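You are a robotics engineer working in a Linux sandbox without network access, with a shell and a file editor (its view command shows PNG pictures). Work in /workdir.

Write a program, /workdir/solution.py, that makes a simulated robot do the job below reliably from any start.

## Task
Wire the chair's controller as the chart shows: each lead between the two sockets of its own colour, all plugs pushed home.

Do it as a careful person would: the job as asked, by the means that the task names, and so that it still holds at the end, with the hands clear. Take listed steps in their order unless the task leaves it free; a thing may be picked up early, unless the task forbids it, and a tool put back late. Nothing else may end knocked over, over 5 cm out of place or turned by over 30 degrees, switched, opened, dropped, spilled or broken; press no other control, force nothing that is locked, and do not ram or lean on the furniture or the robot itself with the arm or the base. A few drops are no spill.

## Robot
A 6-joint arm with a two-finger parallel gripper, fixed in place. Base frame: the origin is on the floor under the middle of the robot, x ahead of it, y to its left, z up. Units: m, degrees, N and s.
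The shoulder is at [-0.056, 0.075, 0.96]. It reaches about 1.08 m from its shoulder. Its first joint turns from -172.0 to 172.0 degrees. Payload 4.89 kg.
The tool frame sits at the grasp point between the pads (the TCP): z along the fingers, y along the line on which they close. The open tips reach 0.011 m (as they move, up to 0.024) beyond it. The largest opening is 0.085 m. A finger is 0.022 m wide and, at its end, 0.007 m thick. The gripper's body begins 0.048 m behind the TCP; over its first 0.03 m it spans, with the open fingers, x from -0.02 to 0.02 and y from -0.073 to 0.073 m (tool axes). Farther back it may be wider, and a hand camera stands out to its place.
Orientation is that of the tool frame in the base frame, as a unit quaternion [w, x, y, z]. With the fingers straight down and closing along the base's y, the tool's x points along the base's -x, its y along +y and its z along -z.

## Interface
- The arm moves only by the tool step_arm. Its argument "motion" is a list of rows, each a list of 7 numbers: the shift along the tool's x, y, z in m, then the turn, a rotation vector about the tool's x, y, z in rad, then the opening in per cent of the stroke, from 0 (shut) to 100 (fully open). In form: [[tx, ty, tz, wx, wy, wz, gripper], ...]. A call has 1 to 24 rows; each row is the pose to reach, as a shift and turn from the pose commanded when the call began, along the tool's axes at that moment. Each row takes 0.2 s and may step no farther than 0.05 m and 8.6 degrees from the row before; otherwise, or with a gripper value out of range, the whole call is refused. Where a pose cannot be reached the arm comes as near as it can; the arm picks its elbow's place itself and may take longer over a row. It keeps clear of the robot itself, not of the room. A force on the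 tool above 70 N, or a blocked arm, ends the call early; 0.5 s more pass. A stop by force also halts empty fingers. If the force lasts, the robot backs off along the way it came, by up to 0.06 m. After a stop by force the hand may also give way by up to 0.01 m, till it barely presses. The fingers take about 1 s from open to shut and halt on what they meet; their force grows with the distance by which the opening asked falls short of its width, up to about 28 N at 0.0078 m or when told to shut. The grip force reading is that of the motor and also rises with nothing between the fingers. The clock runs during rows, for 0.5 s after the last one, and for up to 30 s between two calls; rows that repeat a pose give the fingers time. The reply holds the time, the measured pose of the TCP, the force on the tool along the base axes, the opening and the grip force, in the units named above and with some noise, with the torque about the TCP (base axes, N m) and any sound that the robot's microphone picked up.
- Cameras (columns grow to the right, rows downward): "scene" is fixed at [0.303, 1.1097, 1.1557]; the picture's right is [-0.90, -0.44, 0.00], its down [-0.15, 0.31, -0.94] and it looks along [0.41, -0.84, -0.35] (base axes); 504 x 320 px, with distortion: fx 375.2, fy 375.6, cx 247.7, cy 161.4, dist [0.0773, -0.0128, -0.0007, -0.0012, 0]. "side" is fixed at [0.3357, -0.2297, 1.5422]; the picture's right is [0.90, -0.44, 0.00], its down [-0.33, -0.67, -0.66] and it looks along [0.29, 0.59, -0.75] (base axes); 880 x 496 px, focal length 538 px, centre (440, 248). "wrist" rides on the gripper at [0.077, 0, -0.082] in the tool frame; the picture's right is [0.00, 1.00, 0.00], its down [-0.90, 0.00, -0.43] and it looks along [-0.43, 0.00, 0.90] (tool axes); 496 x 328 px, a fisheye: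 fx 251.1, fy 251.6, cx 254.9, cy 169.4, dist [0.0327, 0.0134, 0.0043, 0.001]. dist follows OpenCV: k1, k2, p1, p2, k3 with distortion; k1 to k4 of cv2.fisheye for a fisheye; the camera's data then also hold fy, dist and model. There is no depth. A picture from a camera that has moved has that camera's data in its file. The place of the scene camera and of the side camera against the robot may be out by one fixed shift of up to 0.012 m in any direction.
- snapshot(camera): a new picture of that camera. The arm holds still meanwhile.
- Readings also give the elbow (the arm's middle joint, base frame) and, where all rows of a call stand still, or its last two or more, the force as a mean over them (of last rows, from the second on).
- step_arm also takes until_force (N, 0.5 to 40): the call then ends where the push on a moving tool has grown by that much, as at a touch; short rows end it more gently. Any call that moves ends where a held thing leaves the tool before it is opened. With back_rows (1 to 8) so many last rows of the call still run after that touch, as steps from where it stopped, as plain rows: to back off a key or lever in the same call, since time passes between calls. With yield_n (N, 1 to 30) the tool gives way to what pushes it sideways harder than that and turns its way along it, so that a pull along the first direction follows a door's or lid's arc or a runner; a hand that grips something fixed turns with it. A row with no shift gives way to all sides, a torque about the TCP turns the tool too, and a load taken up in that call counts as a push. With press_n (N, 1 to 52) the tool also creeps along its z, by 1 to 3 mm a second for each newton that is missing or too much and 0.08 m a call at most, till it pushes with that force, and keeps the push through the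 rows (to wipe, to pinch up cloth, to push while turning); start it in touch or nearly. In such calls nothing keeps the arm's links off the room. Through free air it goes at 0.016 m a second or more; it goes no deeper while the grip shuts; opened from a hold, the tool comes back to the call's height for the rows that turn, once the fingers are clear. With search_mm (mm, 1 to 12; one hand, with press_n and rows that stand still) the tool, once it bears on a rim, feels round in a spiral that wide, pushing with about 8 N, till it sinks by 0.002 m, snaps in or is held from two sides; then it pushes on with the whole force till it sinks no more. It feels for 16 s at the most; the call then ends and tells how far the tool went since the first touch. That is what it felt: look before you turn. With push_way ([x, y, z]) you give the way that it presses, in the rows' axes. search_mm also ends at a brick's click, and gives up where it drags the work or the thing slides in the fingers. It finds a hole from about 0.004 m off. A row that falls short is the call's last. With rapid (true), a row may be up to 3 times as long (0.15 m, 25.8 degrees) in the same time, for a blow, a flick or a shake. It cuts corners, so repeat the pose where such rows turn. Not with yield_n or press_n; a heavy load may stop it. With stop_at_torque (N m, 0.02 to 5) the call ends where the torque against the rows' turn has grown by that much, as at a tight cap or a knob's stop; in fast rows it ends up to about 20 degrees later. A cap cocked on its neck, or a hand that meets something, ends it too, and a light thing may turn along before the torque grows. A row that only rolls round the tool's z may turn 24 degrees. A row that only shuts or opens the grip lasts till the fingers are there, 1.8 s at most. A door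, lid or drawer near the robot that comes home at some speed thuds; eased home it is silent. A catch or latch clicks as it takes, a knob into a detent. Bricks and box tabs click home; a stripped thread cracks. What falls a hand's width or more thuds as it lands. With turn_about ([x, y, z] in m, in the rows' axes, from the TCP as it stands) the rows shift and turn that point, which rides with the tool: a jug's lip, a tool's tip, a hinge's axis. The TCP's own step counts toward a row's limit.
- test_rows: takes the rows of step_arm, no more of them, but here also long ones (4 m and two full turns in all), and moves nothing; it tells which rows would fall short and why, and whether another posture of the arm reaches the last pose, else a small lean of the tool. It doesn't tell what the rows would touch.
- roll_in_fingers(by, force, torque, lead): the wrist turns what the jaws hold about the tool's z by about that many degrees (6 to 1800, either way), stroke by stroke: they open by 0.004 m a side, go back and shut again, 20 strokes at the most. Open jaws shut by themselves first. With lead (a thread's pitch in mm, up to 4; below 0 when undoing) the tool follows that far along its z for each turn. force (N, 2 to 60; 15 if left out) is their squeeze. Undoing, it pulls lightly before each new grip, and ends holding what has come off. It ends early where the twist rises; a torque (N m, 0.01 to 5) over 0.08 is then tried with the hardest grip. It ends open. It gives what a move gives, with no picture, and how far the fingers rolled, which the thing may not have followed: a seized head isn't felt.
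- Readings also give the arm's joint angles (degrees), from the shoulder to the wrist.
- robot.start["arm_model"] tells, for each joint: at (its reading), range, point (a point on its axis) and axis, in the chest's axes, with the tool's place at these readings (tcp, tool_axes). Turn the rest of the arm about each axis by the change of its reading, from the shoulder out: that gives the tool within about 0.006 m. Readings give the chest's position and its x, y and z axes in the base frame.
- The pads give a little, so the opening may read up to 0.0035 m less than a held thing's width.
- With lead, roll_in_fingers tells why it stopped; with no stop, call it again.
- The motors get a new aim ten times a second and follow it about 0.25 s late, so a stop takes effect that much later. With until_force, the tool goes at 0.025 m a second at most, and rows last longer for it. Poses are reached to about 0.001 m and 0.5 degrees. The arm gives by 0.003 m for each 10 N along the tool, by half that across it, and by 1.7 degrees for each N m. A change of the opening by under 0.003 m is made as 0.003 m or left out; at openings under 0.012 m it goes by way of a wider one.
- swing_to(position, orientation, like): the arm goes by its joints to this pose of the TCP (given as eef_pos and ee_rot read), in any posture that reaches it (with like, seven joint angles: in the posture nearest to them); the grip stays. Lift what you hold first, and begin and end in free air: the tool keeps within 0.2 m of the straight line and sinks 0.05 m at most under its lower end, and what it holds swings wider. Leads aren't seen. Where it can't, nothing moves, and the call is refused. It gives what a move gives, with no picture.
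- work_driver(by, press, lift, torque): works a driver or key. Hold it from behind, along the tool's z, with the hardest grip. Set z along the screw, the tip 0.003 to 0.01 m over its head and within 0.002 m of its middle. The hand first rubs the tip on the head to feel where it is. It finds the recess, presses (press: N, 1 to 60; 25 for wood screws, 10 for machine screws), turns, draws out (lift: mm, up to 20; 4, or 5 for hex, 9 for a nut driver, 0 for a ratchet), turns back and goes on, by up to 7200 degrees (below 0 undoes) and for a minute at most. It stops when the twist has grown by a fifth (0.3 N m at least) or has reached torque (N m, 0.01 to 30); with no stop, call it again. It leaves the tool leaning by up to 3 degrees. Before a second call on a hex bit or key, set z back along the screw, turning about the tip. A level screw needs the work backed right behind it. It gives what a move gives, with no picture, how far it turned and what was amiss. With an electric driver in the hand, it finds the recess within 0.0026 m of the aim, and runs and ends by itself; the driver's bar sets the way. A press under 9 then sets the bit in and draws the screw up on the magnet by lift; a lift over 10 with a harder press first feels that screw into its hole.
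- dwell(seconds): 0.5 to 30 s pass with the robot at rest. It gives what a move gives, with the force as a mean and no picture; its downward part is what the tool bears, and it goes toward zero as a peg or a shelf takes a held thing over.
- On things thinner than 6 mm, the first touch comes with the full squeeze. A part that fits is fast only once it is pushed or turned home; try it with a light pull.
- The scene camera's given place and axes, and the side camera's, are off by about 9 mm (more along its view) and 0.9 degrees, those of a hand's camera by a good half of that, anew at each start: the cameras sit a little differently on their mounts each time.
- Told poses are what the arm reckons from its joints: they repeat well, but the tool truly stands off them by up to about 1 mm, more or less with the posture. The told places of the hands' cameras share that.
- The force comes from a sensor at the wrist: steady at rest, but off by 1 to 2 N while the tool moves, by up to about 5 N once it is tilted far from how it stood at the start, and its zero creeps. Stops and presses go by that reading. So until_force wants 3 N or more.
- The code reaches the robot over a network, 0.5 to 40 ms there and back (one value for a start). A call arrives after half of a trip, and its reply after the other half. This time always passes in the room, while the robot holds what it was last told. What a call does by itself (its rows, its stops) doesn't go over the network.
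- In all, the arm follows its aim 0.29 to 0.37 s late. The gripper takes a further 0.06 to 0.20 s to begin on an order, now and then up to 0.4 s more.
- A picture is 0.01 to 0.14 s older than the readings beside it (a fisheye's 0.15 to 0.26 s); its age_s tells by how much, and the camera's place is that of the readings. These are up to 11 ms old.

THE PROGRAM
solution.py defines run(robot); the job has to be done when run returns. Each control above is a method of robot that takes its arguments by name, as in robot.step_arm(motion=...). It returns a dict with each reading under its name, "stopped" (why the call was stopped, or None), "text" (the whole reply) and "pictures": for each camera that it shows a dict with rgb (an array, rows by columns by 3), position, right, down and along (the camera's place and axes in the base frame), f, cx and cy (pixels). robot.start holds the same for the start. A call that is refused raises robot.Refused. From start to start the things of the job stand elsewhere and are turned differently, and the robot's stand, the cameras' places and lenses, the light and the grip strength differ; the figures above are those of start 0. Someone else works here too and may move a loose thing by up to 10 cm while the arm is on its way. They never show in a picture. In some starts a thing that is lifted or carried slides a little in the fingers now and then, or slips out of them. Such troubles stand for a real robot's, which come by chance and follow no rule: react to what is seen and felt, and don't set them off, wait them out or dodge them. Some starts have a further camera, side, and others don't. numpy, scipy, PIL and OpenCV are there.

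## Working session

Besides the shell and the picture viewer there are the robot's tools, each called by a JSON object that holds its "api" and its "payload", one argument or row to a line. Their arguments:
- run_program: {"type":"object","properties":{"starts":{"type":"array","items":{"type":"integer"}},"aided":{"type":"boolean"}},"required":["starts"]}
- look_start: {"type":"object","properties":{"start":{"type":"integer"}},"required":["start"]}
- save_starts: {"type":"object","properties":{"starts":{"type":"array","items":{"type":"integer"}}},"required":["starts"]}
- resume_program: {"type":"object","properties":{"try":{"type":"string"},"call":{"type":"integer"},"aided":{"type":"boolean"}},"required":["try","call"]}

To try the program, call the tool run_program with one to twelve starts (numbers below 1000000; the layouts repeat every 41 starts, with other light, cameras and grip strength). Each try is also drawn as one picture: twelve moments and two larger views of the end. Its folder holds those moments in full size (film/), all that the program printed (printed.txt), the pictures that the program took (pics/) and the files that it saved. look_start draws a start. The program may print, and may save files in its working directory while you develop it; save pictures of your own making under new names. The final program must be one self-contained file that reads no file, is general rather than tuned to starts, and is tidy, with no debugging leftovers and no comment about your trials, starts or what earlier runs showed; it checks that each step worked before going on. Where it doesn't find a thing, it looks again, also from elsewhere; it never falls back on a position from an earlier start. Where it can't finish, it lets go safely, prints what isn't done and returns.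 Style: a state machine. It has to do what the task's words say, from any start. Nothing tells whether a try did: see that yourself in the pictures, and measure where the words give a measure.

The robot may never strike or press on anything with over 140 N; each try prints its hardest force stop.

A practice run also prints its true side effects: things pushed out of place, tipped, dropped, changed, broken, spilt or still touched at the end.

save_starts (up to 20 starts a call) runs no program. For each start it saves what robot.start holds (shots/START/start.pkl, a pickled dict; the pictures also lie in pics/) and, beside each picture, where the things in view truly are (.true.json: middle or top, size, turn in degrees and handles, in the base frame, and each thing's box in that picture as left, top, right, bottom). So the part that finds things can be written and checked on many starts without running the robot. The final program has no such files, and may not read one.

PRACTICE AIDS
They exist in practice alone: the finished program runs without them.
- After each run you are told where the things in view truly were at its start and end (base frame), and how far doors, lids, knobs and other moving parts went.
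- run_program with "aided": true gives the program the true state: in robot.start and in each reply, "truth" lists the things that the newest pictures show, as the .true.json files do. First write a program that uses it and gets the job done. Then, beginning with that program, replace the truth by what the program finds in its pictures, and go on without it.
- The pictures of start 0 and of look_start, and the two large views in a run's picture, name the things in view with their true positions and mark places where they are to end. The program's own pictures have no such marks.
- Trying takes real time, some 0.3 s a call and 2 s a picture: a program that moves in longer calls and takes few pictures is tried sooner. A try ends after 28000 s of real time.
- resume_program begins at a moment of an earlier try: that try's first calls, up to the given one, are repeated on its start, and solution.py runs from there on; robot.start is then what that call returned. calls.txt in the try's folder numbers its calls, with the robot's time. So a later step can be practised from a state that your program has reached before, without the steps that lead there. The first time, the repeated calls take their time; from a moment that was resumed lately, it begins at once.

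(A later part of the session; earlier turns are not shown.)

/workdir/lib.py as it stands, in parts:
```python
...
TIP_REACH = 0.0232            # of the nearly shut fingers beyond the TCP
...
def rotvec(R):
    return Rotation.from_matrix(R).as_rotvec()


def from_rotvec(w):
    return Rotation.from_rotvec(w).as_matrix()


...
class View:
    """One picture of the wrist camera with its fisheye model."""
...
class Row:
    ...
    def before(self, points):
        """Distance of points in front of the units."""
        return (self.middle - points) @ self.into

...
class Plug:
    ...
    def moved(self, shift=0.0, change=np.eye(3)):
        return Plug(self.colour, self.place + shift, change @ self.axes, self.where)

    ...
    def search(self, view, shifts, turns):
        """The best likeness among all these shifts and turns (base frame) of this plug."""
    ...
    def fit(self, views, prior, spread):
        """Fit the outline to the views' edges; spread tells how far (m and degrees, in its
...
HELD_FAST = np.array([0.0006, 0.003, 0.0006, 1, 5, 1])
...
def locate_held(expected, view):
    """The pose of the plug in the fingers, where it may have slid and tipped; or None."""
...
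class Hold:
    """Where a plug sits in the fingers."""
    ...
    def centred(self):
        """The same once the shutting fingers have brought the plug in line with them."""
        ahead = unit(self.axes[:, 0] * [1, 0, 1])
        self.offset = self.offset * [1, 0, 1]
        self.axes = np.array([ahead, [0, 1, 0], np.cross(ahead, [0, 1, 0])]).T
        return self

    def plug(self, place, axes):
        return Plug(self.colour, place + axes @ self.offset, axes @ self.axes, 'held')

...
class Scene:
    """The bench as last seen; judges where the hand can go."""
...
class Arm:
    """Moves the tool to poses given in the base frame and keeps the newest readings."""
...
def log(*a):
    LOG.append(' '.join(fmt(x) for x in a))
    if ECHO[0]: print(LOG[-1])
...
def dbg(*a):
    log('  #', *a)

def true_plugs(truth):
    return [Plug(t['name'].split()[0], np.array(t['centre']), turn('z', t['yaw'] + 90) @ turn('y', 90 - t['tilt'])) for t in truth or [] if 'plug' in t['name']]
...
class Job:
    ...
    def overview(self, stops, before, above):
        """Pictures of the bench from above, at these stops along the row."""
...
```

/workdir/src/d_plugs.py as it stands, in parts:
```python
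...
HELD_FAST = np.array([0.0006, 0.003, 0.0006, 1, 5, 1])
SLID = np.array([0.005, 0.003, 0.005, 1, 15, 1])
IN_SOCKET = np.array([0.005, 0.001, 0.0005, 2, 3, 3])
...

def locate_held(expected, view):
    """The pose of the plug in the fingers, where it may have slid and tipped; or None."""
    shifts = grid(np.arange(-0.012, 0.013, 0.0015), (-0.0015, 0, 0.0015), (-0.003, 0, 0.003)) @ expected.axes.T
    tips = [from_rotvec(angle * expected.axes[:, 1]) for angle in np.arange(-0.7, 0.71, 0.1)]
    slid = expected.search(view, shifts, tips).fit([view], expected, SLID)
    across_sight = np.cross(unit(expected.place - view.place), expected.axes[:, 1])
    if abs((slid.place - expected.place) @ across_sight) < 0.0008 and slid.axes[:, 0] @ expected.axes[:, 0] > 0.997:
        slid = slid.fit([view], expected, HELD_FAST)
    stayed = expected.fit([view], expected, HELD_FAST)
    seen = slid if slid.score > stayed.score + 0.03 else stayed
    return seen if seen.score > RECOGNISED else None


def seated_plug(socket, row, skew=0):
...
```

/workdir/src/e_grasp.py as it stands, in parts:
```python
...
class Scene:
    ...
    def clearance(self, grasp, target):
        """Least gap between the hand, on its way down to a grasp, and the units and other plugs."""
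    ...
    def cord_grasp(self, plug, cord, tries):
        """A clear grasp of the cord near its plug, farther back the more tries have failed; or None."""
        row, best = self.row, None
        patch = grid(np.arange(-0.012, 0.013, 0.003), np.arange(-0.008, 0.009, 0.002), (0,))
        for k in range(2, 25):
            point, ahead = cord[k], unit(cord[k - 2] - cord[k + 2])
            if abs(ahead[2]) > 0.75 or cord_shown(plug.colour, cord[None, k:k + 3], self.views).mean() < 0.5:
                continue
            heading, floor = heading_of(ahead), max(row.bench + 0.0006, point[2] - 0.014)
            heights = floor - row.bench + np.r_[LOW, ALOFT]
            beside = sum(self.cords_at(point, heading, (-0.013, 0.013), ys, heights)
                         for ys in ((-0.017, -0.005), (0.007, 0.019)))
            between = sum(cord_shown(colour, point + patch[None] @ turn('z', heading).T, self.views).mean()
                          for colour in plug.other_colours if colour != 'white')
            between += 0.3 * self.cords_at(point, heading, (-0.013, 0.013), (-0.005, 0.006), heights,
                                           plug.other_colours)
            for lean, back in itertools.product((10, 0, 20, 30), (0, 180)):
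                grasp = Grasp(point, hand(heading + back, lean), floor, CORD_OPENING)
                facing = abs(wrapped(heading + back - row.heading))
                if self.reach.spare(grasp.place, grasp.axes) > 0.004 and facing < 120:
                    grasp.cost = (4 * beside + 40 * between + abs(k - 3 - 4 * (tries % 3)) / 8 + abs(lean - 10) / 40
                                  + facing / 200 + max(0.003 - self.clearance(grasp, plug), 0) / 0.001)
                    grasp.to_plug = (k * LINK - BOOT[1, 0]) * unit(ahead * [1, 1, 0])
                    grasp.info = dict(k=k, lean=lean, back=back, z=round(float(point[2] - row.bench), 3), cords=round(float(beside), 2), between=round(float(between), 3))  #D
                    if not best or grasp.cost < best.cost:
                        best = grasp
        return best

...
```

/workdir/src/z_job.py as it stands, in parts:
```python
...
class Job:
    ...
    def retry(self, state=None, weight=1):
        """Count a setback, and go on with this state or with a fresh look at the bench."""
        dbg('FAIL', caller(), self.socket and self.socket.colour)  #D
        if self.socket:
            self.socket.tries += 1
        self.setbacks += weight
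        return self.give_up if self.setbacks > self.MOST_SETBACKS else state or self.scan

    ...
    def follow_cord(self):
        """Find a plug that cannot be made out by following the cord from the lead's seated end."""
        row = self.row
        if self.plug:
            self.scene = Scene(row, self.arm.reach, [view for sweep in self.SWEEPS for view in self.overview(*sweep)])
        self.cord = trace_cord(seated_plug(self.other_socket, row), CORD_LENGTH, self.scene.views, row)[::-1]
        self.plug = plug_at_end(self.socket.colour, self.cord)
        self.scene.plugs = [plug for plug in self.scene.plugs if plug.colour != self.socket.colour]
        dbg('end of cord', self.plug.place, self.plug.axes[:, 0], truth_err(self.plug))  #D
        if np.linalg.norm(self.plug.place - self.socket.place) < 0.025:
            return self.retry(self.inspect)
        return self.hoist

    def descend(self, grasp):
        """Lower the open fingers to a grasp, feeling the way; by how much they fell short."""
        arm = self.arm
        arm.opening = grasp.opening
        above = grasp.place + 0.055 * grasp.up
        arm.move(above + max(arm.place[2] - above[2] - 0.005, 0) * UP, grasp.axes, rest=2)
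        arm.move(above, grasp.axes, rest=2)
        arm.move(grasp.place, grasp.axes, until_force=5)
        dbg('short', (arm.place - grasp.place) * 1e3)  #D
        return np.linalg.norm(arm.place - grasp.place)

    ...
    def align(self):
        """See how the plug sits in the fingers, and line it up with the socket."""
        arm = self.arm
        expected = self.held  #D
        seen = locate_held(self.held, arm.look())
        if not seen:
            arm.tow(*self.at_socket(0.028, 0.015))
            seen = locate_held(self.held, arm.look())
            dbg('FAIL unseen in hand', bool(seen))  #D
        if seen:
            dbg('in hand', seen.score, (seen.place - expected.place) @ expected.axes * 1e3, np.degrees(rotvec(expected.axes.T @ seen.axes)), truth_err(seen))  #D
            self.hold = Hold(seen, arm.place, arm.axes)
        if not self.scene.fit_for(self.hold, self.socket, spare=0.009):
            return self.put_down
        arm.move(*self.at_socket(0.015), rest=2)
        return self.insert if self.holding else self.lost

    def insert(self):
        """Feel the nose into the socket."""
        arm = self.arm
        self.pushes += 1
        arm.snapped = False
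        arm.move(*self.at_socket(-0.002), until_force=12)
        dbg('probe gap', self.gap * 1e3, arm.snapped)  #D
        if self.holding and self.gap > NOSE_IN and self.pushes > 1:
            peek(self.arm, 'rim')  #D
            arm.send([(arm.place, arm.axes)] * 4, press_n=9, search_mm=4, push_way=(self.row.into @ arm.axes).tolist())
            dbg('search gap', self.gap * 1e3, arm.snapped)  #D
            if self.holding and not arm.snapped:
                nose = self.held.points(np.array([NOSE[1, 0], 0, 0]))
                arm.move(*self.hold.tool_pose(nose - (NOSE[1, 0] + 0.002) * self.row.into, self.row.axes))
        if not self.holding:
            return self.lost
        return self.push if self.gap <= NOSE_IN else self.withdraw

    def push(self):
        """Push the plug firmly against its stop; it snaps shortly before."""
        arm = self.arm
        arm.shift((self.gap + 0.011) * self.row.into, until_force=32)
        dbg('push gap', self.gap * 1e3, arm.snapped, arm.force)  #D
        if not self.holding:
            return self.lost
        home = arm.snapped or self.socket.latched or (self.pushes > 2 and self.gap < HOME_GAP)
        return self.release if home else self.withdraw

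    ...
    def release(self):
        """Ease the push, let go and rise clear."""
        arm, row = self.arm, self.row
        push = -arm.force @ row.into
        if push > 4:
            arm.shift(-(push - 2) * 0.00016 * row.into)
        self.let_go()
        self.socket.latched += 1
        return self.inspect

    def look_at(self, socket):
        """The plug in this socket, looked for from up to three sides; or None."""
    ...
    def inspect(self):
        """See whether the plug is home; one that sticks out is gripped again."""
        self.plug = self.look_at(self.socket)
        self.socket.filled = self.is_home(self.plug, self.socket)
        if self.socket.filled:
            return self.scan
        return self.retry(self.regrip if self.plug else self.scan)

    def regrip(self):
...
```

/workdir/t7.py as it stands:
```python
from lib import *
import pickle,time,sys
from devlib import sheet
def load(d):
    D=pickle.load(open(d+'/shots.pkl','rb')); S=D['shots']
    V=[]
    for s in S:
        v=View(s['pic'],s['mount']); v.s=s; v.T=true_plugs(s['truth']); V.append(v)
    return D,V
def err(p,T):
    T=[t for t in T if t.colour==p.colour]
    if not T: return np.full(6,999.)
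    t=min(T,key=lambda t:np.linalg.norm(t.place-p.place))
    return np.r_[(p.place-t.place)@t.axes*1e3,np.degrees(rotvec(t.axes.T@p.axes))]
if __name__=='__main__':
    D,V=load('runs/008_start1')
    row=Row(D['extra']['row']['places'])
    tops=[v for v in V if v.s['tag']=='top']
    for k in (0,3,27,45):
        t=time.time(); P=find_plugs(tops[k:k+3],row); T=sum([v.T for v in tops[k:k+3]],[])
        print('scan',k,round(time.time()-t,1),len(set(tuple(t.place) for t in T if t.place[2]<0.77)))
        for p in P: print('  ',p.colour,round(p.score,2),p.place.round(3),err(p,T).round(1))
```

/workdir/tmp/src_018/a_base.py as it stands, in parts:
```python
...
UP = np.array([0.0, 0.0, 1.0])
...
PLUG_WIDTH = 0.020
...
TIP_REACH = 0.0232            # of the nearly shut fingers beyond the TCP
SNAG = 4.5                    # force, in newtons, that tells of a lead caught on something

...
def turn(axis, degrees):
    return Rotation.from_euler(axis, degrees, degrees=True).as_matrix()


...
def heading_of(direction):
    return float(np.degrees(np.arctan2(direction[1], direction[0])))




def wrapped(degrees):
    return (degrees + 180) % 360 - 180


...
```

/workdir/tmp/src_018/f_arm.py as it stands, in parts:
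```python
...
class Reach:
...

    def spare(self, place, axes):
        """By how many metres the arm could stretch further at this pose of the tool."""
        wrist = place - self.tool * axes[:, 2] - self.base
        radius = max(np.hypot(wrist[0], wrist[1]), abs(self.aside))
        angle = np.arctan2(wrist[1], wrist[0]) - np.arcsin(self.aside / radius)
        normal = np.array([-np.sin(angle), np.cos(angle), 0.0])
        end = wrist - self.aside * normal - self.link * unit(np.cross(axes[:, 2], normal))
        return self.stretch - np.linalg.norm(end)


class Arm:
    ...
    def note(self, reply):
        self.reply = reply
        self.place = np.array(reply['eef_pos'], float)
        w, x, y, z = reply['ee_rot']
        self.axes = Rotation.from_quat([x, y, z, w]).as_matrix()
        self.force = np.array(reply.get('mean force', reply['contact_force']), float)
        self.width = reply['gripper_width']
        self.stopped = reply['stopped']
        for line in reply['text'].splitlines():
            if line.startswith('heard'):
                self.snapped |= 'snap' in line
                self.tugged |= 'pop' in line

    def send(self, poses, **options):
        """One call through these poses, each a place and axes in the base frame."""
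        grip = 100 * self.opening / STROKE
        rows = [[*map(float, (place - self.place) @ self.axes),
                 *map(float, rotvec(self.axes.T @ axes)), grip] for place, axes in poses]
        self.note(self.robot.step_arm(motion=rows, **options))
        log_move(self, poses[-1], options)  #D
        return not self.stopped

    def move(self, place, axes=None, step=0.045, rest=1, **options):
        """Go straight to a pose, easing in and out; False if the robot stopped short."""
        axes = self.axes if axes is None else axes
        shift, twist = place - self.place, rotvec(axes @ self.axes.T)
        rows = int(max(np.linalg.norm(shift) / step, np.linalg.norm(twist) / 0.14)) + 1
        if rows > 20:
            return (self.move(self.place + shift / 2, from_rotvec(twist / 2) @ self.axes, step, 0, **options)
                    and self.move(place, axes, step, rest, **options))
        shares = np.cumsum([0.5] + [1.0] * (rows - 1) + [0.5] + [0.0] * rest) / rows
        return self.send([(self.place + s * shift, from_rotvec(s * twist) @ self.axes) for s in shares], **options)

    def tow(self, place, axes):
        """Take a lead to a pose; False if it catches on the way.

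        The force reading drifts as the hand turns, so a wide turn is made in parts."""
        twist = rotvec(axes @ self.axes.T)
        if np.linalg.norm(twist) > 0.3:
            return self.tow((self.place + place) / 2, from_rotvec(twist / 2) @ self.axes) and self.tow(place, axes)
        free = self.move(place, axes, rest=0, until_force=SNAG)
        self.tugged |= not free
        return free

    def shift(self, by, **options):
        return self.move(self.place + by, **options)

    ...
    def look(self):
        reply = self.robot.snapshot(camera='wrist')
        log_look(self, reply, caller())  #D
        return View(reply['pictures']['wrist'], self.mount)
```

View /workdir/tmp/a.png

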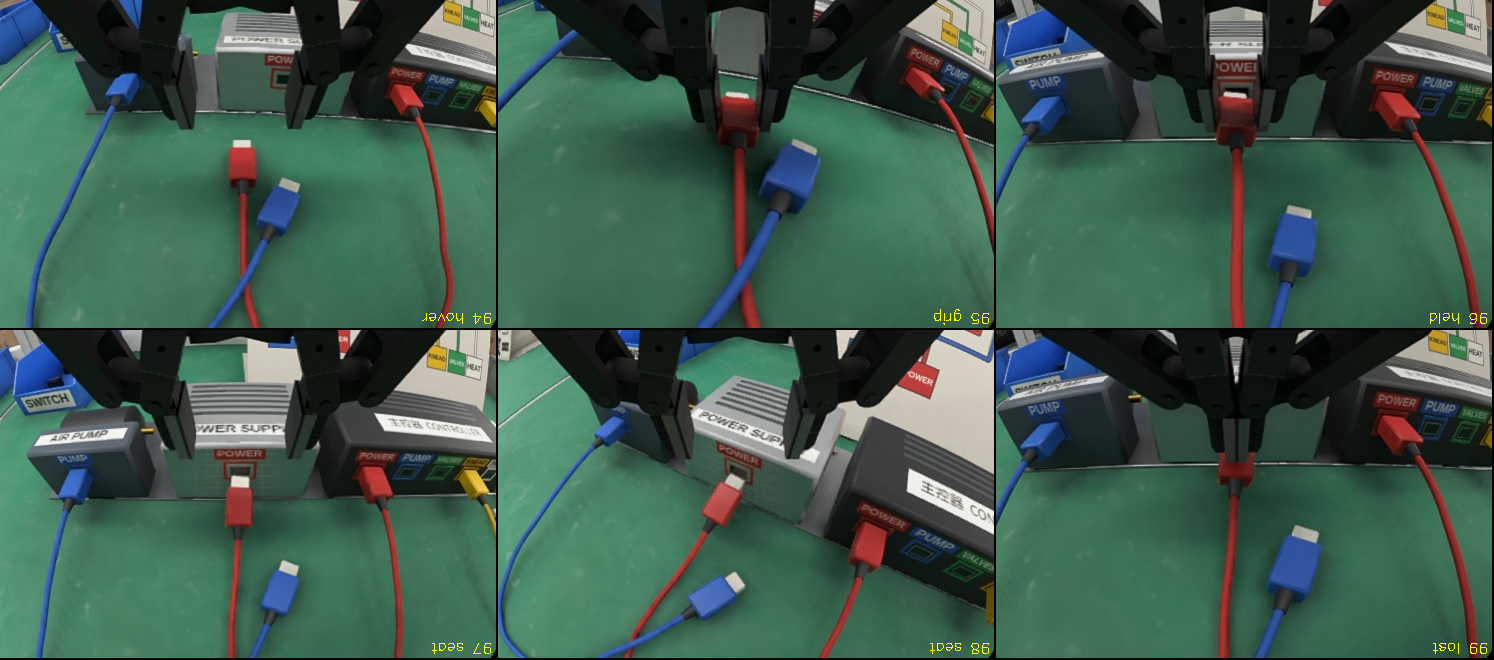

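```bash
cd /workdir && sed -n '322,340p;436,453p' runs/023_start101/log.txt | grep -v look | cut -c1-190; echo; grep -n "70 N\|force on the tool went\|above" runs/023_start97/log.txt | cut -c1-260 | head -5; grep -n "stopped" runs/023_start97/log.txt | grep -v "changed by as much" | cut -c1-330
```

```text
STATE align 286.4
  # in hand 0.878 [0.2096 0.3937 0.6776] [-0.0385 -0.1346  0.0587] err [ 0.2 -0.3  0.8][ 0.  -0.   0.2]
    mv 180 t 288.1 [0.8119, 0.6357, 0.8012] err [-0.8  0.7 -0.4] [ 0.1 -0.  -0.2] F [ 0.6 -0.2  2.5] w 0.02  
STATE insert 288.1
    mv 181 t 289.6 [0.8231, 0.6353, 0.8022] err [-6.6  0.4  0.6] [-0.1  0.2 -0.4] F [1.7 0.3 1.9] w 0.02 {'until_force': 12} ["stopped in row 3: the force on the tool changed by as much as w
  # probe gap 4.5295 False
STATE push 289.6
    mv 182 t 291.2 [0.8277, 0.6358, 0.8026] err [-10.9   0.5   0.4] [-0.7  1.  -0.1] F [-4.  -2.6  4.2] w 0.02 {'until_force': 32} ['heard: snap', "stopped in row 3: the force on the tool ch
  # push gap 0.2672 True [-4.  -2.6  4.2]
STATE release 291.2
    mv 183 t 293.2 [0.8276, 0.6358, 0.8025] err [-0.1  0.  -0.1] [0. 0. 0.] F [ 0.5 -0.4  2.5] w 0.03  
    mv 184 t 294.9 [0.8285, 0.636, 0.8519] err [ 0.9  0.2 -0.6] [0. 0. 0.] F [ 0.4 -0.4  2.1] w 0.03  
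STATE inspect 294.9
    mv 185 t 296.2 [0.826, 0.6353, 0.8568] err [ 0.1 -0.  -0.4] [ 0.2  0.  -0.2] F [ 1.2 -0.1  2.1] w 0.0501  
  # seat blue (0.71, 'gap', 1.8, -0.6, 'err [-1.   0.8  0.2][-0.1 -0.2 -0.7]')
  # FAIL inspect blue
STATE regrip 296.2
    mv 240 t 386.1 [0.7947, 0.3791, 0.8339] err [-0.5 -0.2  0.2] [-0.1  0.3 -0.2] F [0.6 0.2 1.2] w 0.0204 {'until_force': 4.5} 
    mv 241 t 388.4 [0.808, 0.3423, 0.8338] err [ 0.4  0.1 -0.2] [ 0.2 -0.3  0. ] F [0.5 0.6 1.5] w 0.0204 {'until_force': 4.5} 
    mv 242 t 390.1 [0.8188, 0.3417, 0.809] err [ 0.2 -0.5 -0. ] [ 0.1  0.2 -0. ] F [0.3 0.2 1.4] w 0.0204 {'until_force': 4.5} 
STATE align 390.1
  # in hand 0.9402 [-0.0109 -0.189   0.0925] [-0.1666 -5.0049  0.0191] err [ 1.4  0.6 -1. ][0.  0.2 0.9]
    mv 244 t 391.8 [0.8224, 0.3426, 0.811] err [-0.6  0.3  0.9] [-0.4 -0.1 -0. ] F [-0.2  0.2  0.9] w 0.0204  
STATE insert 391.8
    mv 245 t 393.2 [0.8305, 0.3427, 0.8099] err [-9.5  0.4 -0.2] [-0.3  0.6 -0. ] F [-0.6  0.7  1.7] w 0.0204 {'until_force': 12} ["stopped in row 3: the force on the tool changed by as much
  # probe gap 7.7238 False
STATE push 393.2
    mv 246 t 394.9 [0.8425, 0.3426, 0.81] err [-6.7 -0.1  0.1] [-0.2  0.9 -0. ] F [-20.8  -3.5   5.9] w 0.02 {'until_force': 32} 
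  # push gap -3.8212 False [-20.8  -3.5   5.9]
STATE withdraw 394.9
    mv 248 t 396.6 [0.8284, 0.3427, 0.8098] err [ 6.7  0.1 -0.2] [ 0.1 -1.   0. ] F [0.5 0.4 0.6] w 0.02 {'until_force': 22} 
  # withdrawn 9.7683
STATE align 396.6

1195:    mv 771 t 1046.2 [0.8541, 0.3265, 0.8346] err [-3.1 -4.1 13.8] [ 0.4  0.9 -2.1] F [4.8 0.3 7.1] w 0.0156  ['stops so far: 1, the hardest at 70 N', 'stopped in row 7: the force on the tool passed its limit at 70 N (the readings are from after the stop);
1196:    mv 772 t 1047.3 [0.854, 0.3267, 0.8345] err [-3.2 -3.9 68.7] [ 0.4  0.9 -2.1] F [-0.5  2.   1.8] w 0.0156 {'until_force': 5} ['stops so far: 1, the hardest at 70 N', "stopped in row 1: the force on the tool changed by as much as was asked; the command
1198:    mv 773 t 1048.5 [0.8542, 0.3264, 0.8347] err [ 0.2 -0.3  0.2] [ 0.  -0.1  0.1] F [-0.4  1.3  1.4] w 0.0156  ['stops so far: 1, the hardest at 70 N']
1199:    mv 774 t 1050.2 [0.8543, 0.3264, 0.8844] err [ 0.1  0.  -0.3] [0. 0. 0.] F [0.  0.6 0.3] w 0.0156  ['stops so far: 1, the hardest at 70 N']
1202:    mv 775 t 1053.4 [0.6863, 0.4921, 0.9517] err [ 0.3  0.4 -0.2] [-0.2 -0.2  0.1] F [1.2 0.2 0.1] w 0.0852  ['stops so far: 1, the hardest at 70 N']
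1195:    mv 771 t 1046.2 [0.8541, 0.3265, 0.8346] err [-3.1 -4.1 13.8] [ 0.4  0.9 -2.1] F [4.8 0.3 7.1] w 0.0156  ['stops so far: 1, the hardest at 70 N', 'stopped in row 7: the force on the tool passed its limit at 70 N (the readings are from after the stop); the commanded pose is now the measured one']
```

```bash
cd /workdir && cat > t27.py <<'EOF'
import glob,re,sys
for f in sorted(sum([glob.glob('runs/%s_start*/log.txt'%a) for a in sys.argv[1:]],[])):
    L=open(f).read().split('\n'); g=''
    for i,l in enumerate(L):
        if '# grasp' in l: g=re.sub(r"np.float64|'|: ",'',l)[10:75]
        if l.startswith('STATE align') and 'STATE withdraw' not in ' '.join(L[i-5:i]):
            w=float(re.search(r' w ([0-9.]+)',L[i-1]).group(1)) if ' w ' in L[i-1] else 0
            if w>0.0204:
                out=[]
                for m in L[i:i+60]:
                    if 'gap' in m or 'withdrawn' in m: out.append(re.sub(r'(\.\d)\d+',r'\1',m.replace('# ','').strip())[:28])
                    if 'STATE scan' in m: break
                print(f[5:-8],w,g,'|',' ; '.join(out))
EOF
python3 t27.py 011 012 013 014 018 020 021 022 023 | cut -c1-260
```

```text
013_start17 0.0208 ((0.0), {along-0.005, lean20, yaw0, roll0, low0.0, high0.0}) | probe gap 10.3 set() ; withdrawn 16.7 ; probe gap 10.0 set() ; search gap 6.0 set() ; push gap -2.5 {'snap'} [-26.
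020_start48 0.0207 ((1.44), {cant0, along-0.005, lean26, yaw0, roll-10, low0.04, hig | probe gap 7.7 False ; push gap 4.7 True [ 3.7 -1.9 ; seat red (0.8, 'gap', 6.5, 0 ; push gap 0.0 False [-3.8 -1. ; seat red (0.7, 'gap', -0.5, 
023_start100 0.0208 ((1.3), {cant28, along-0.005, lean41, yaw-12, roll0, low0.0, high | probe gap 11.0 False ; withdrawn 17.0 ; probe gap 10.8 False ; search gap 5.2 False ; push gap -0.5 True [-29.6    ; seat red (0.7, 'gap', -0.4, 
023_start101 0.0212 ((2.4), {cant0, along-0.005, lean20, yaw12, roll18, low0.04, high | probe gap 8.9 False ; withdrawn 17.1 ; probe gap 9.0 False ; search gap 7.0 False ; push gap -3.0 False [-28.6   ; withdrawn 7.5
023_start101 0.0208 ((1.18), {cant0, along-0.005, lean20, yaw0, roll-10, low0.0, high | probe gap 8.6 False ; push gap 3.0 True [3.4 1.7 5 ; seat red (0.5, 'gap', 13.9,  ; seat red (0.5, 'gap', 15.2,  ; seat red (0.5, 'gap', 13.3, 
023_start97 0.0207 ((0.0), {cant-28, along-0.005, lean20, yaw0, roll0, low0.0, high0 | probe gap 10.0 False ; withdrawn 16.4 ; probe gap 9.6 False ; search gap 5.7 False ; push gap -2.3 True [-28.9    ; seat white (0.8, 'gap', 0.6,
023_start99 0.0205 ((0.0), {cant0, along-0.005, lean20, yaw0, roll0, low0.05, high0. | probe gap 12.3 False ; withdrawn 16.6 ; probe gap 10.4 False ; search gap 7.0 False ; push gap 1.6 True [-1.3  0.  ; seat white (0.9, 'gap', 0.9,
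```

```bash
cd /workdir && sed -n '1166,1197p' runs/023_start97/log.txt | grep -v "look" | cut -c1-200; sed -n '424,436p;453,468p' runs/023_start101/log.txt | grep -v "look" | cut -c1-170
```

```text
    mv 751 t 1001.2 [0.5994, -0.0502, 0.9723] err [ 19.1 178.   40.4] [ 18.4 -66.8 115.7] F [-1.2  2.4 -0.7] w 0.0852  ['out of reach, approached as far as the arm can: row 1 (row 1: joint 6 at its en
    mv 753 t 1002.1 [0.5985, -0.0505, 0.9711] err [  17.9 -102.3   39.2] [ 18.3 -67.1 115. ] F [-0.9  2.9 -1.1] w 0.0852  ['out of reach, approached as far as the arm can: row 1 (row 1: joint 6 at its
    mv 755 t 1003. [0.5982, -0.0495, 0.9711] err [  17.4 -381.3   39.2] [ 18.3 -67.1 115. ] F [-1.   3.2 -1.3] w 0.0852  ['out of reach, approached as far as the arm can: row 1 (row 1: joint 6 at its 
    mv 757 t 1003.9 [0.5972, -0.0482, 0.971] err [  16.1 -660.    39.1] [ 18.3 -67.1 115. ] F [-0.8  2.5 -0.8] w 0.0852  ['out of reach, approached as far as the arm can: row 1 (row 1: joint 6 at its 
  # found 0 of 5 []
    mv 759 t 1011.3 [0.5978, -0.049, 0.971] err [-172.6  119.3   79.1] [ 18.8 -67.3 114.7] F [-0.9  2.6 -0.9] w 0.0852  ['out of reach, approached as far as the arm can: row 1 (row 1: joint 6 at its e
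    mv 761 t 1012.2 [0.5971, -0.05, 0.9711] err [-173.5  -61.7   79.2] [ 18.5 -67.4 114.3] F [-1.3  2.8 -1.5] w 0.0852  ['out of reach, approached as far as the arm can: row 1 (row 1: joint 6 at its e
    mv 763 t 1013.1 [0.5974, -0.0504, 0.9698] err [-173.3 -242.1   77.9] [ 18.5 -67.4 114.3] F [-1.4  2.3 -0.6] w 0.0852  ['out of reach, approached as far as the arm can: row 1 (row 1: joint 6 at its
    mv 765 t 1014. [0.5977, -0.049, 0.9699] err [-173.2 -420.7   78. ] [ 18.6 -68.2 114. ] F [-1.5  2.5 -0.4] w 0.0852  ['out of reach, approached as far as the arm can: row 1 (row 1: joint 6 at its e
    mv 767 t 1014.9 [0.5973, -0.0482, 0.9701] err [-173.7 -599.9   78.2] [ 15.5 -66.3 113.8] F [-1.5  2.  -1.1] w 0.0852  ['out of reach, approached as far as the arm can: row 1 (row 1: joint 6 at its
  # found 0 of 5 []
STATE choose 1014.9
  # chosen green None to [ 0.8105 -0.0589  0.7818]
STATE follow_cord 1014.9
  # end of cord [0.8405 0.4677 0.742 ] [-0.0828  0.9966  0.    ] err [ 40.5 267.7 -40. ][ 0.   0.  94.8]
STATE hoist 1014.9
  # pull 82.8316 {'k': 24, 'lean': 30, 'back': 180, 'z': 0.002, 'cords': 0.0, 'between': 0.254}
  # way out [-0.107  -0.0652  0.     -0.    ]
    mv 769 t 1041.8 [0.7282, 0.1417, 0.9673] err [ 0.9  0.5 -0.3] [ 0.1 -0.1 -0.1] F [0.6 0.3 0.1] w 0.0156  
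    mv 770 t 1044.5 [0.8263, 0.2858, 0.9644] err [-30.9 -44.8  -0.7] [  5.5   3.9 -17.4] F [0.2 0.5 1. ] w 0.0156  ['out of reach, approached as far as the arm can: row 10 (row 10: joint 3 at its end 
    mv 771 t 1046.2 [0.8541, 0.3265, 0.8346] err [-3.1 -4.1 13.8] [ 0.4  0.9 -2.1] F [4.8 0.3 7.1] w 0.0156  ['stops so far: 1, the hardest at 70 N', 'stopped in row 7: the force on the tool passed it
    mv 772 t 1047.3 [0.854, 0.3267, 0.8345] err [-3.2 -3.9 68.7] [ 0.4  0.9 -2.1] F [-0.5  2.   1.8] w 0.0156 {'until_force': 5} ['stops so far: 1, the hardest at 70 N', "stopped in row 1: the force o
  # short [-3.2107 -3.902  68.7397]
  # grasp (np.float64(2.4), {'cant': 0, 'along': -0.005, 'lean': 20, 'yaw': -12, 'roll': 18, 'low': 0.0, 'high': 0.0})
STATE take 367.7
    mv 232 t 369.4 [0.7561, 0.4778, 0.831] err [ 0.3 -0.   0.6] [0.  0.3 0.1] F [ 0.7 -0.1  1.4] w 0.038  
    mv 233 t 370.9 [0.756, 0.4781, 0.826] err [0.2 0.3 0.3] [ 0.  -0.2  0.1] F [ 0.8 -0.1  1.8] w 0.038  
    mv 234 t 374.1 [0.7663, 0.4908, 0.7732] err [-0.2 -0.2 -0.2] [0.  0.3 0.1] F [ 0.2 -0.1  1.7] w 0.038 {'until_force': 5} 
  # short [-0.2357 -0.1839 -0.2324]
    mv 235 t 376. [0.7664, 0.4908, 0.7742] err [0.1 0.  1. ] [-0.1 -0.1  0.1] F [1.3 0.2 3.4] w 0.0212  
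STATE carry 376.
    mv 237 t 379.2 [0.7578, 0.4902, 0.8326] err [-0.6 -0.6 -1.5] [ 0.1  0.1 -0.1] F [ 0.1 -0.6  1. ] w 0.0204 {'until_force': 4.5} 
    mv 238 t 381.4 [0.7699, 0.4538, 0.833] err [-0.3  0.6  0. ] [0.  0.2 0. ] F [0.6 0.3 1.6] w 0.0204 {'until_force': 4.5} 
    mv 239 t 383.8 [0.7828, 0.4164, 0.8334] err [0.1 0.2 0.1] [ 0.1 -0.5 -0.1] F [0.3 0.5 1.3] w 0.0204 {'until_force': 4.5} 
    mv 240 t 386.1 [0.7947, 0.3791, 0.8339] err [-0.5 -0.2  0.2] [-0.1  0.3 -0.2] F [0.6 0.2 1.2] w 0.0204 {'until_force': 4.5} 
STATE align 396.6
  # in hand 0.9906 [-5.6878  0.6675  0.5662] [ 0.0739  1.8962 -0.3126] err [0.9 1.1 0.3][-0.3 -0.7  0.5]
STATE put_down 396.6
    mv 251 t 397.9 [0.8188, 0.3418, 0.8083] err [ 0.2 -0.4 -0.7] [ 0.2  0.1 -0.1] F [0.8 0.3 1.5] w 0.02 {'until_force': 4.5} 
    mv 252 t 399.7 [0.807, 0.343, 0.8341] err [-0.6  0.8  0.1] [-0.3 -0.   0.4] F [0.4 0.4 0.7] w 0.02 {'until_force': 4.5} 
    mv 253 t 402. [0.7949, 0.3794, 0.8339] err [ 0.  -0.6 -0.2] [ 0.1  0.1 -0.2] F [ 0.5 -0.1  1.4] w 0.02 {'until_force': 4.5} 
    mv 254 t 404.3 [0.7831, 0.4175, 0.8345] err [0.4 0.6 0.4] [ 0. -0. -0.] F [ 0.5 -0.1  1.2] w 0.02 {'until_force': 4.5} 
    mv 255 t 406.6 [0.7702, 0.4541, 0.8337] err [-0.6 -0.1 -0.6] [0.  0.1 0.1] F [ 0.5 -0.2  1.2] w 0.02 {'until_force': 4.5} 
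    mv 256 t 408.8 [0.7593, 0.4909, 0.8341] err [0.9 0.1 0. ] [-0.2 -0.5  0. ] F [ 0.5 -0.4  2.1] w 0.02 {'until_force': 4.5} 
    mv 257 t 412.2 [0.7593, 0.4908, 0.7759] err [ 0.  -0.1  3. ] [ 0.1 -0.   0. ] F [0.3 0.4 2.7] w 0.02 {'until_force': 4} ["stopped in row 4: the force on the tool chan
    mv 258 t 413.7 [0.7593, 0.4908, 0.7759] err [0. 0. 0.] [0. 0. 0.] F [0.3 0.1 1.9] w 0.0296  
    mv 259 t 415.4 [0.7593, 0.4909, 0.8259] err [ 0.   0.1 -0. ] [0. 0. 0.] F [0.  0.  1.5] w 0.0296  
  # FAIL put_down blue
STATE scan 415.4
```

```bash
cd /workdir && n=$(grep -n "out of reach" runs/023_start97/log.txt | head -1 | cut -d: -f1); sed -n "$((n-24)),$((n+3))p" runs/023_start97/log.txt | grep -v "look" | cut -c1-420; grep -c "out of reach" runs/02[0-3]_start*/log.txt runs/01[1-48]_start*/log.txt | grep -v ':0'; python3 -c "
import pickle; s=pickle.load(open('shots/1/start.pkl','rb')); m=s['arm_model']; print(m['range'],m['at']); print([k for k in s])"
```

```text
  # option green [ 0.7234 -0.0072  0.7465] -23 1.5 {'cant': 0, 'along': -0.005, 'lean': 20, 'yaw': 0, 'roll': 0, 'low': 0.0, 'high': 0.0} err [ 0.9 -0.9 -0.5][ 0.2 -0.   0.2]
  # option green [0.7632 0.0874 0.7466] -24 4.5 {'cant': 0, 'along': -0.005, 'lean': 20, 'yaw': 0, 'roll': 0, 'low': 2.34, 'high': 4.52} err [ 1.8 -0.9 -0.4][ 0.1 -0.   1.5]
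  # option yellow [0.6612 0.2081 0.7467] 147 3.7 {'cant': 0, 'along': -0.005, 'lean': 20, 'yaw': 0, 'roll': 0, 'low': 0.0, 'high': 0.0} err [-1.5  0.1 -0.4][ 0.3 -1.3  0.2]
  # option yellow [0.7186 0.2713 0.7466] 68 5.48 {'cant': 0, 'along': -0.005, 'lean': 20, 'yaw': 0, 'roll': 0, 'low': 0.0, 'high': 0.04} err [-1.  -2.1 -0.4][ 0.2  0.3 -0.9]
  # option red [0.6546 0.2988 0.7466] -5 4.5 {'cant': 0, 'along': -0.005, 'lean': 20, 'yaw': 0, 'roll': 0, 'low': 0.0, 'high': 0.0} err [ 1.6 -0.1 -0.4][0.1 0.3 0. ]
  # option red [0.6637 0.4012 0.7465] -6 7.58 {'cant': 0, 'along': -0.005, 'lean': 20, 'yaw': 0, 'roll': 0, 'low': 0.0, 'high': 0.25} err [ 1.9 -1.7 -0.5][-0.4  0.1 -1. ]
  # option blue [0.6893 0.4448 0.7465] -7 6. {'cant': 0, 'along': -0.005, 'lean': 20, 'yaw': 0, 'roll': 0, 'low': 0.0, 'high': 0.0} err [ 2.5 -1.  -0.5][-0.1 -0.6 -0.2]
  # option blue [0.7018 0.5477 0.7465] -7 6.27 {'cant': 0, 'along': -0.005, 'lean': 20, 'yaw': 0, 'roll': 0, 'low': 0.0, 'high': 0.0} err [ 1.9 -1.1 -0.5][ 0.2  0.2 -0.2]
  # chosen white ('[0.6421 0.0542 0.7467]', 15) to [0.8106 0.115  0.7819]
STATE approach 115.8
    mv 75 t 123.2 [0.6178, 0.047, 0.8657] err [-0.1 -0.9 -0.7] [0.2 0.2 0.2] F [-0.6  2.1  0.1] w 0.0501  
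    mv 76 t 124.5 [0.6182, 0.0482, 0.833] err [0.3 0.3 0.4] [-0.   0.3 -0.3] F [-0.7  1.3  1.1] w 0.0501  
  # hover (0.86, '[0.6415 0.0542 0.747 ]', 'roll', 1, 'err [ 0.3 -0.9  0. ][0.7 0.2 0. ]')
  # grasp (np.float64(0.3), {'cant': 0, 'along': -0.005, 'lean': 20, 'yaw': 0, 'roll': 0, 'low': 0.38, 'high': 0.0})
STATE take 124.5
    mv 78 t 126.1 [0.6293, 0.0507, 0.8286] err [-0.2 -0.3  0.6] [ 0.1 -0.5 -0.3] F [-1.   1.3  0.3] w 0.0279  
    mv 79 t 127.6 [0.6301, 0.0512, 0.8254] err [ 0.6  0.2 -0.2] [ 0.  -0.   0.3] F [-0.8  0.9  0.6] w 0.0279  
    mv 80 t 130.6 [0.6291, 0.0509, 0.7708] err [-0.4 -0.1  0.2] [-0.  -0.  -0.1] F [-0.2  1.1  0.5] w 0.0279 {'until_force': 5} 
  # short [-0.3931 -0.0834  0.224 ]
    mv 81 t 132.3 [0.6291, 0.0509, 0.7709] err [0.  0.  0.1] [0. 0. 0.] F [-0.5  1.2  1. ] w 0.0201  
STATE carry 132.3
    mv 83 t 134. [0.6294, 0.0512, 0.8702] err [ 0.3  0.3 -0.7] [0. 0. 0.] F [-1.   0.8 -0.1] w 0.0201  
    mv 84 t 138.6 [0.6584, 0.0537, 0.8968] err [-2.2 -0.5 -0.1] [ 1.3 -2.2  2.5] F [ 0.3  0.4 -1.7] w 0.0201 {'until_force': 9} ['out of reach, approached as far as the arm can: row 20 (row 20: joint 3 at its end (1 is at the shoulder); short by 0.002 m and 4.0 degrees)']
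    mv 85 t 140.8 [0.6584, 0.0546, 0.8658] err [-2.2  0.4 -1.1] [ 0.3 -0.1  0.1] F [ 0.4 -0.3 -1.6] w 0.0201 {'until_force': 8} 
    mv 86 t 142.8 [0.6584, 0.0546, 0.8658] err [0. 0. 0.] [0. 0. 0.] F [ 0.4  0.  -1.3] w 0.0501  ['heard: thud']
    mv 87 t 143.7 [0.6584, 0.0546, 0.8658] err [-49.1   8.6 -14.4] [0. 0. 0.] F [ 0.4  0.  -1.2] w 0.0501  ['out of reach, approached as far as the arm can: row 1 (row 1: joint 3 at its end (1 is at the shoulder); short by 0.015 m and 0.0 degrees)']
runs/023_start100/log.txt:4
runs/023_start101/log.txt:4
runs/023_start97/log.txt:278
runs/023_start99/log.txt:4
runs/013_start15/log.txt:3
runs/013_start17/log.txt:4
runs/018_start56/log.txt:4
runs/018_start58/log.txt:4
runs/018_start59/log.txt:4
[[-170.0, 170.0], [-95.0, 112.0], [0.0, 0.0], [2.0, 164.0], [-66.0, 273.0], [-170.0, 170.0], [-175.0, 175.0]] [29.49, -3.61, 0.0, 113.02, 109.42, 90.0, 29.52]
['stopped', 'text', 'time_s', 'eef_pos', 'ee_rot', 'contact_force', 'moment', 'gripper_width', 'finger_force', 'joint angles', 'elbow', 'chest position', 'chest axes', 'pictures', 'arm_model']
```

```bash
cd /workdir && n=$(grep -n "out of reach" runs/023_start97/log.txt | sed -n 5p | cut -d: -f1); sed -n "$((n-22)),$((n+8))p" runs/023_start97/log.txt | grep -v "look\|option" | cut -c1-300; grep -n "out of reach" runs/023_start97/log.txt | cut -d: -f1 | tr '\n' ' ' | cut -c1-200
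```

```text
    mv 407 t 644.1 [0.6845, 0.0914, 0.952] err [-1.1 -0.3  0.1] [-0.2  0.1 -0.3] F [0.7 1.5 0. ] w 0.0849  
    mv 409 t 646.2 [0.6858, -0.1083, 0.9513] err [ 0.3 -0.  -0.6] [0.  0.1 0.3] F [ 0.5  1.6 -0.2] w 0.0849  
  # found 4 of 4 []
STATE choose 646.2
  # chosen white ('[0.6085 0.0282 0.7468]', -134) to [ 0.8104 -0.1509  0.7818]
STATE approach 646.2
    mv 411 t 653.6 [0.626, 0.047, 0.8667] err [0.5 1.2 0.2] [-0.  -0.4 -0.4] F [1.1 0.1 0.6] w 0.0501  
    mv 412 t 654.9 [0.6254, 0.0459, 0.8331] err [-0.1  0.1  0.3] [0.3 0.2 0.1] F [0.8 0.4 0.9] w 0.0501  
  # hover (0.74, '[0.6081 0.0275 0.7482]', 'roll', 8, 'err [-0.5  1.1  0.2][8.2 0.  0.3]')
  # grasp (np.float64(4.8), {'cant': 0, 'along': -0.005, 'lean': 20, 'yaw': 0, 'roll': 0, 'low': 0.43, 'high': 0.95})
STATE pull_out 654.9
STATE hoist 654.9
  # pull 10.2553 {'k': 20, 'lean': 10, 'back': 180, 'z': 0.008, 'cords': 1.58, 'between': 0.05}
  # way out [-0.059   0.0122  0.     70.    ]
    mv 414 t 659.6 [0.6443, 0.0657, 0.8313] err [-13.9 -17.5   0.7] [ 1.9  1.8 35.1] F [0.7 0.2 0.5] w 0.0159  ['out of reach, approached as far as the arm can: row 8 (row 8: joint 6 at its end (1 is at the shoulder); short by 0.007 m and 9.0 degrees)']
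    mv 415 t 660.5 [0.6447, 0.065, 0.8314] err [-46.3 -55.5   3.3] [  5.5   6.5 115.5] F [0.7 0.5 0.4] w 0.0159  ['out of reach, approached as far as the arm can: row 1 (row 1: joint 6 at its end (1 is at the shoulder); short by 0.003 m and 4.0 degrees)']
    mv 416 t 661.4 [0.6447, 0.0649, 0.8313] err [-46.3 -55.6  11.4] [  5.9   6.1 115.4] F [1.  0.5 0.3] w 0.0159  ['out of reach, approached as far as the arm can: row 1 (row 1: joint 6 at its end (1 is at the shoulder); short by 0.003 m and 4.0 degrees)']
    mv 417 t 662.2 [0.6442, 0.0632, 0.8314] err [-46.8 -57.3  66.5] [  5.9   6.1 115.4] F [0.6 0.5 0.2] w 0.0159 {'until_force': 5} ['out of reach, approached as far as the arm can: row 1 (row 1: joint 6 at its end (1 is at the shoulder); short by 0.003 m and 4.0 degrees)']
  # short [-46.8058 -57.2517  66.4738]
    mv 418 t 663.5 [0.6442, 0.0633, 0.8314] err [0.  0.1 0. ] [0. 0. 0.] F [0.8 0.6 0.4] w 0.0159  
    mv 419 t 665.1 [0.6442, 0.0634, 0.881] err [ 0.   0.1 -0.4] [0. 0. 0.] F [ 1.1 -0.1 -0.1] w 0.0159  
  # FAIL hoist white
STATE scan 665.1
    mv 420 t 666.6 [0.6444, 0.0611, 0.8816] err [-20.4  83.5 -34.8] [13.   0.9 88.4] F [0.7 0.6 0.3] w 0.0852  ['out of reach, approached as far as the arm can: row 1 (row 1: joint 6 at its end (1 is at the shoulder); short by 0.002 m and 3.0 degrees)']
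152 155 156 766 767 768 769 775 776 777 778 779 780 781 782 783 784 785 786 787 788 789 790 791 792 793 794 795 796 797 798 799 800 801 802 803 804 805 806 807 808 809 810 811 812 813 814 815 816 817 
```

```bash
cd /workdir
cat > t28.py <<'EOF'
from t7 import *
import glob
out=[]
for d in sorted(sum([glob.glob('runs/'+a) for a in sys.argv[1:]],[])):
    D=pickle.load(open(d+'/shots.pkl','rb')); S=D['shots']
    for k,s in enumerate(S):
        if s['tag']!='held': continue
        T=true_plugs(s['truth']); tip=s['place']+TIP_REACH*s['axes'][:,2]
        if not T: continue
        t=min(T,key=lambda t:np.linalg.norm(t.place-tip))
        if np.linalg.norm(t.place-tip)>0.02: continue
        v=View(s['pic'],s['mount'])
        p=Hold(t,s['place'],s['axes']); off=p.offset.copy(); p=p.centred(); p=p.plug(s['place'],s['axes'])
        p=locate_held(p,v)
        if not p: continue
        q=p.fit([v],p,np.array([0.001,0.003,0.001,8,3,1]))
        r=np.degrees(rotvec(p.axes.T@q.axes))[0]
        sc=[]
        for a in (-5,0,5):
            g=p.moved(change=from_rotvec(np.radians(a)*p.axes[:,0])); g=g.fit([v],g,HELD_FAST); sc.append(g.score)
        out.append((s['width'],r))
        if s['width']>0.0203: print(d[5:],k,t.colour,s['width'],'roll %.1f'%r,np.round(sc,3))
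A=np.array(out); n=A[A[:,0]<=0.0203]; print(len(n),'normal roll mean %.2f sd %.2f max %.1f'%(n[:,1].mean(),n[:,1].std(),abs(n[:,1]).max()),'widths',np.unique(n[:,0],return_counts=True))
EOF
python3 t28.py '023_*' 020_start48 013_start17 '022_start9[0-4]'
```

```text
013_start17 181 white 0.0208 roll 3.2 [0.785 0.809 0.816]
013_start17 183 white 0.0208 roll 2.5 [0.777 0.819 0.819]
020_start48 40 red 0.0207 roll 3.9 [0.85  0.899 0.899]
023_start100 45 red 0.0208 roll 0.5 [0.777 0.772 0.775]
023_start101 65 blue 0.0204 roll -8.4 [0.974 0.946 0.904]
023_start101 75 blue 0.0212 roll -11.1 [0.828 0.815 0.823]
023_start101 77 blue 0.0212 roll -10.8 [0.833 0.825 0.815]
023_start101 80 blue 0.0208 roll -0.2 [0.686 0.706 0.722]
023_start101 96 red 0.0208 roll 6.2 [0.89  0.92  0.943]
023_start97 314 white 0.0207 roll 4.0 [0.658 0.682 0.687]
023_start97 316 white 0.0204 roll 2.1 [0.668 0.66  0.633]
023_start99 63 white 0.0205 roll 2.8 [0.628 0.621 0.632]
023_start99 65 white 0.0205 roll 2.8 [0.75  0.8   0.695]
131 normal roll mean 0.05 sd 0.54 max 3.2 widths (array([0.0199, 0.02  , 0.0201]), array([39, 81, 11]))
```

```bash
cd /workdir && cat runs/*/log.txt | grep -o "heard: [^']*" | sort | uniq -c | sort -rn | head; python3 - <<'EOF'
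def edit(p, *pairs):
    s=open(p).read()
    for a,b in pairs:
        assert s.count(a)==1,(p,a,s.count(a))
        s=s.replace(a,b)
    open(p,'w').write(s)
edit('src/f_arm.py',
('''    def spare(self, place, axes):
        """By how many metres the arm could stretch further at this pose of the tool."""
''','''    def facing(self, place, axes):
        """The hand's heading and its part that the wrist has to make; neither jumps within the wrist's range."""
        bearing = heading_of(place - self.base)
        wrist = wrapped(heading_of(axes[:, 1]) - 90 - bearing)
        return bearing + wrist, wrist

    def spare(self, place, axes):
        """By how many metres the arm could stretch further at this pose of the tool; less than 0 if out of reach."""
        if abs(self.facing(place, axes)[1]) > WRIST_TURN:
            return -1.0
'''),
('''                self.snapped |= 'snap' in line
                self.tugged |= 'pop' in line
''','''                self.snapped = 'pop' not in line and (self.snapped or 'snap' in line)
                self.tugged |= 'pop' in line
'''),
('''        """One call through these poses, each a place and axes in the base frame."""''',
 '''        """One call through these poses, each a place and axes in the base frame; whether the last was reached."""'''),
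('''        return not self.stopped

    def move(''','''        place, axes = poses[-1]
        return (not self.stopped and np.linalg.norm(place - self.place) < 0.006
                and np.linalg.norm(rotvec(self.axes.T @ axes)) < 0.07)

    def swing(self, place, axes):
        """By how many degrees the hand turns about the vertical on its way to a pose: never through the back."""
        return self.reach.facing(place, axes)[0] - self.reach.facing(self.place, self.axes)[0]

    def halfway(self, place, axes):
        """The pose midway to this one."""
        half = turn('z', self.swing(place, axes) / 2)
        tilt = rotvec((half @ half @ self.axes).T @ axes)
        return (self.place + place) / 2, half @ self.axes @ from_rotvec(tilt / 2)

    def move('''),
('''        if rows > 20:
            return (self.move(self.place + shift / 2, from_rotvec(twist / 2) @ self.axes, step, 0, **options)
                    and self.move(place, axes, step, rest, **options))
''','''        if rows > 20 or abs(self.swing(place, axes)) > 120:
            return (self.move(*self.halfway(place, axes), step, 0, **options)
                    and self.move(place, axes, step, rest, **options))
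'''),
('''        twist = rotvec(axes @ self.axes.T)
        if np.linalg.norm(twist) > 0.3:
            return self.tow((self.place + place) / 2, from_rotvec(twist / 2) @ self.axes) and self.tow(place, axes)
''','''        if np.linalg.norm(rotvec(axes @ self.axes.T)) > 0.3:
            return self.tow(*self.halfway(place, axes)) and self.tow(place, axes)
'''))
edit('src/a_base.py',
('''SNAG = 4.5 ''','''WRIST_TURN = 160              # degrees that the hand may face to either side of the arm
SNAG = 4.5 '''))
edit('src/d_plugs.py',
('''SLID = np''','''COCKED = np.array([0.001, 0.003, 0.001, 8, 3, 1])
SLID = np'''),
('''def locate_held(expected, view):
    """The pose of the plug in the fingers, where it may have slid and tipped; or None."""''',
'''def locate_held(expected, view, width):
    """The pose of the plug in the fingers, or None. It may have slid and tipped; a wide grip holds it cocked."""'''),
('''    seen = slid if slid.score > stayed.score + 0.03 else stayed
''','''    seen = slid if slid.score > stayed.score + 0.03 else stayed
    if width > PLUG_WIDTH + 0.00025:
        seen = seen.fit([view], seen, COCKED)
'''))
edit('src/e_grasp.py',
('''                if self.reach.spare(grasp.place, grasp.axes) > 0.004 and facing < 120:
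''','''                room = self.clearance(grasp, plug)
                if self.reach.spare(grasp.place, grasp.axes) > 0.004 and facing < 120 and room > -0.003:
'''),
('''facing / 200 + max(0.003 - self.clearance(grasp, plug), 0) / 0.001)''','''facing / 200 + max(0.003 - room, 0) / 0.001)'''))
edit('src/z_job.py',
('''        arm.move(above + max(arm.place[2] - above[2] - 0.005, 0) * UP, grasp.axes, rest=2)
        arm.move(above, grasp.axes, rest=2)
        arm.move(grasp.place, grasp.axes, until_force=5)
''','''        over = above + max(arm.place[2] - above[2] - 0.005, 0) * UP
        if arm.move(over, grasp.axes, rest=2) and arm.move(above, grasp.axes, rest=2):
            arm.move(grasp.place, grasp.axes, until_force=5)
'''),
('''        expected = self.held  #D
        seen = locate_held(self.held, arm.look())
''','''        self.hold.centred()
        expected = self.held  #D
        seen = locate_held(self.held, arm.look(), arm.width)
'''),
('''            seen = locate_held(self.held, arm.look())
            dbg('FAIL''','''            seen = locate_held(self.held, arm.look(), arm.width)
            dbg('FAIL'''),
('''        """Push the plug firmly against its stop; it snaps shortly before."""
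        arm = self.arm
        arm.shift((self.gap + 0.011) * self.row.into, until_force=32)
        dbg('push gap', self.gap * 1e3, arm.snapped, arm.force)  #D
''','''        """Push the plug firmly against its stop, till it goes no farther; it snaps shortly before."""
        arm = self.arm
        for force in (32, 20, 20):
            gap = self.gap
            arm.shift((gap + 0.011) * self.row.into, until_force=force)
            dbg('push gap', self.gap * 1e3, arm.snapped, arm.force)  #D
            if not (self.holding and arm.stopped) or gap - self.gap < 0.0015:
                break
'''),
('''        self.socket.latched += 1
        return self.inspect
''','''        self.socket.latched += 1
        self.socket.misses = 0
        return self.inspect
'''),
('''        return self.retry(self.regrip if self.plug else self.scan)
''','''        return self.retry(self.regrip if self.plug and self.socket.misses < 2 else self.scan)
'''),
('''                return self.push
        return self.lost

    def check_all''','''                return self.push
        self.socket.misses += 1
        return self.lost

    def check_all'''),
('''        if np.linalg.norm(self.plug.place - self.socket.place) < 0.025:
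''','''        if np.linalg.norm(self.plug.place - self.socket.place) < 0.025 and self.socket.misses < 2:
            self.socket.misses += 1
'''))
EOF
python3 build.py lib && grep -n "^STATE inspect\|look 97" runs/023_start101/log.txt | sed -n '7,9p'; python3 mkres.py 023_start101 359
```

```text
    629 heard: snap
     29 heard: thud
      5 heard: pop
654:    look 97 seat call 360
671:STATE inspect 601.6
690:STATE inspect 617.3
[('white', False), ('green', False), ('yellow', True), ('white', False), ('yellow', True), ('green', False), ('blue', False), ('red', True), ('red', False), ('blue', True)]
```

```bash
cd /workdir && cat > tmp/x1.py <<'EOF'
class R2(Job):
    def survey(self):
        super().survey()
        self.socket = [s for s in self.row.sockets if s.colour == 'red' and not s.filled][0]
        self.socket.latched = 1
        self.scene = Scene(self.row, self.arm.reach, self.overview(*self.SWEEPS[0]))
        return self.inspect
Job = R2
EOF
python3 mkres.py 023_start101 359 tmp/x1.py
```

```text
[('white', False), ('green', False), ('yellow', True), ('white', False), ('yellow', True), ('green', False), ('blue', False), ('red', True), ('red', False), ('blue', True)]
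```

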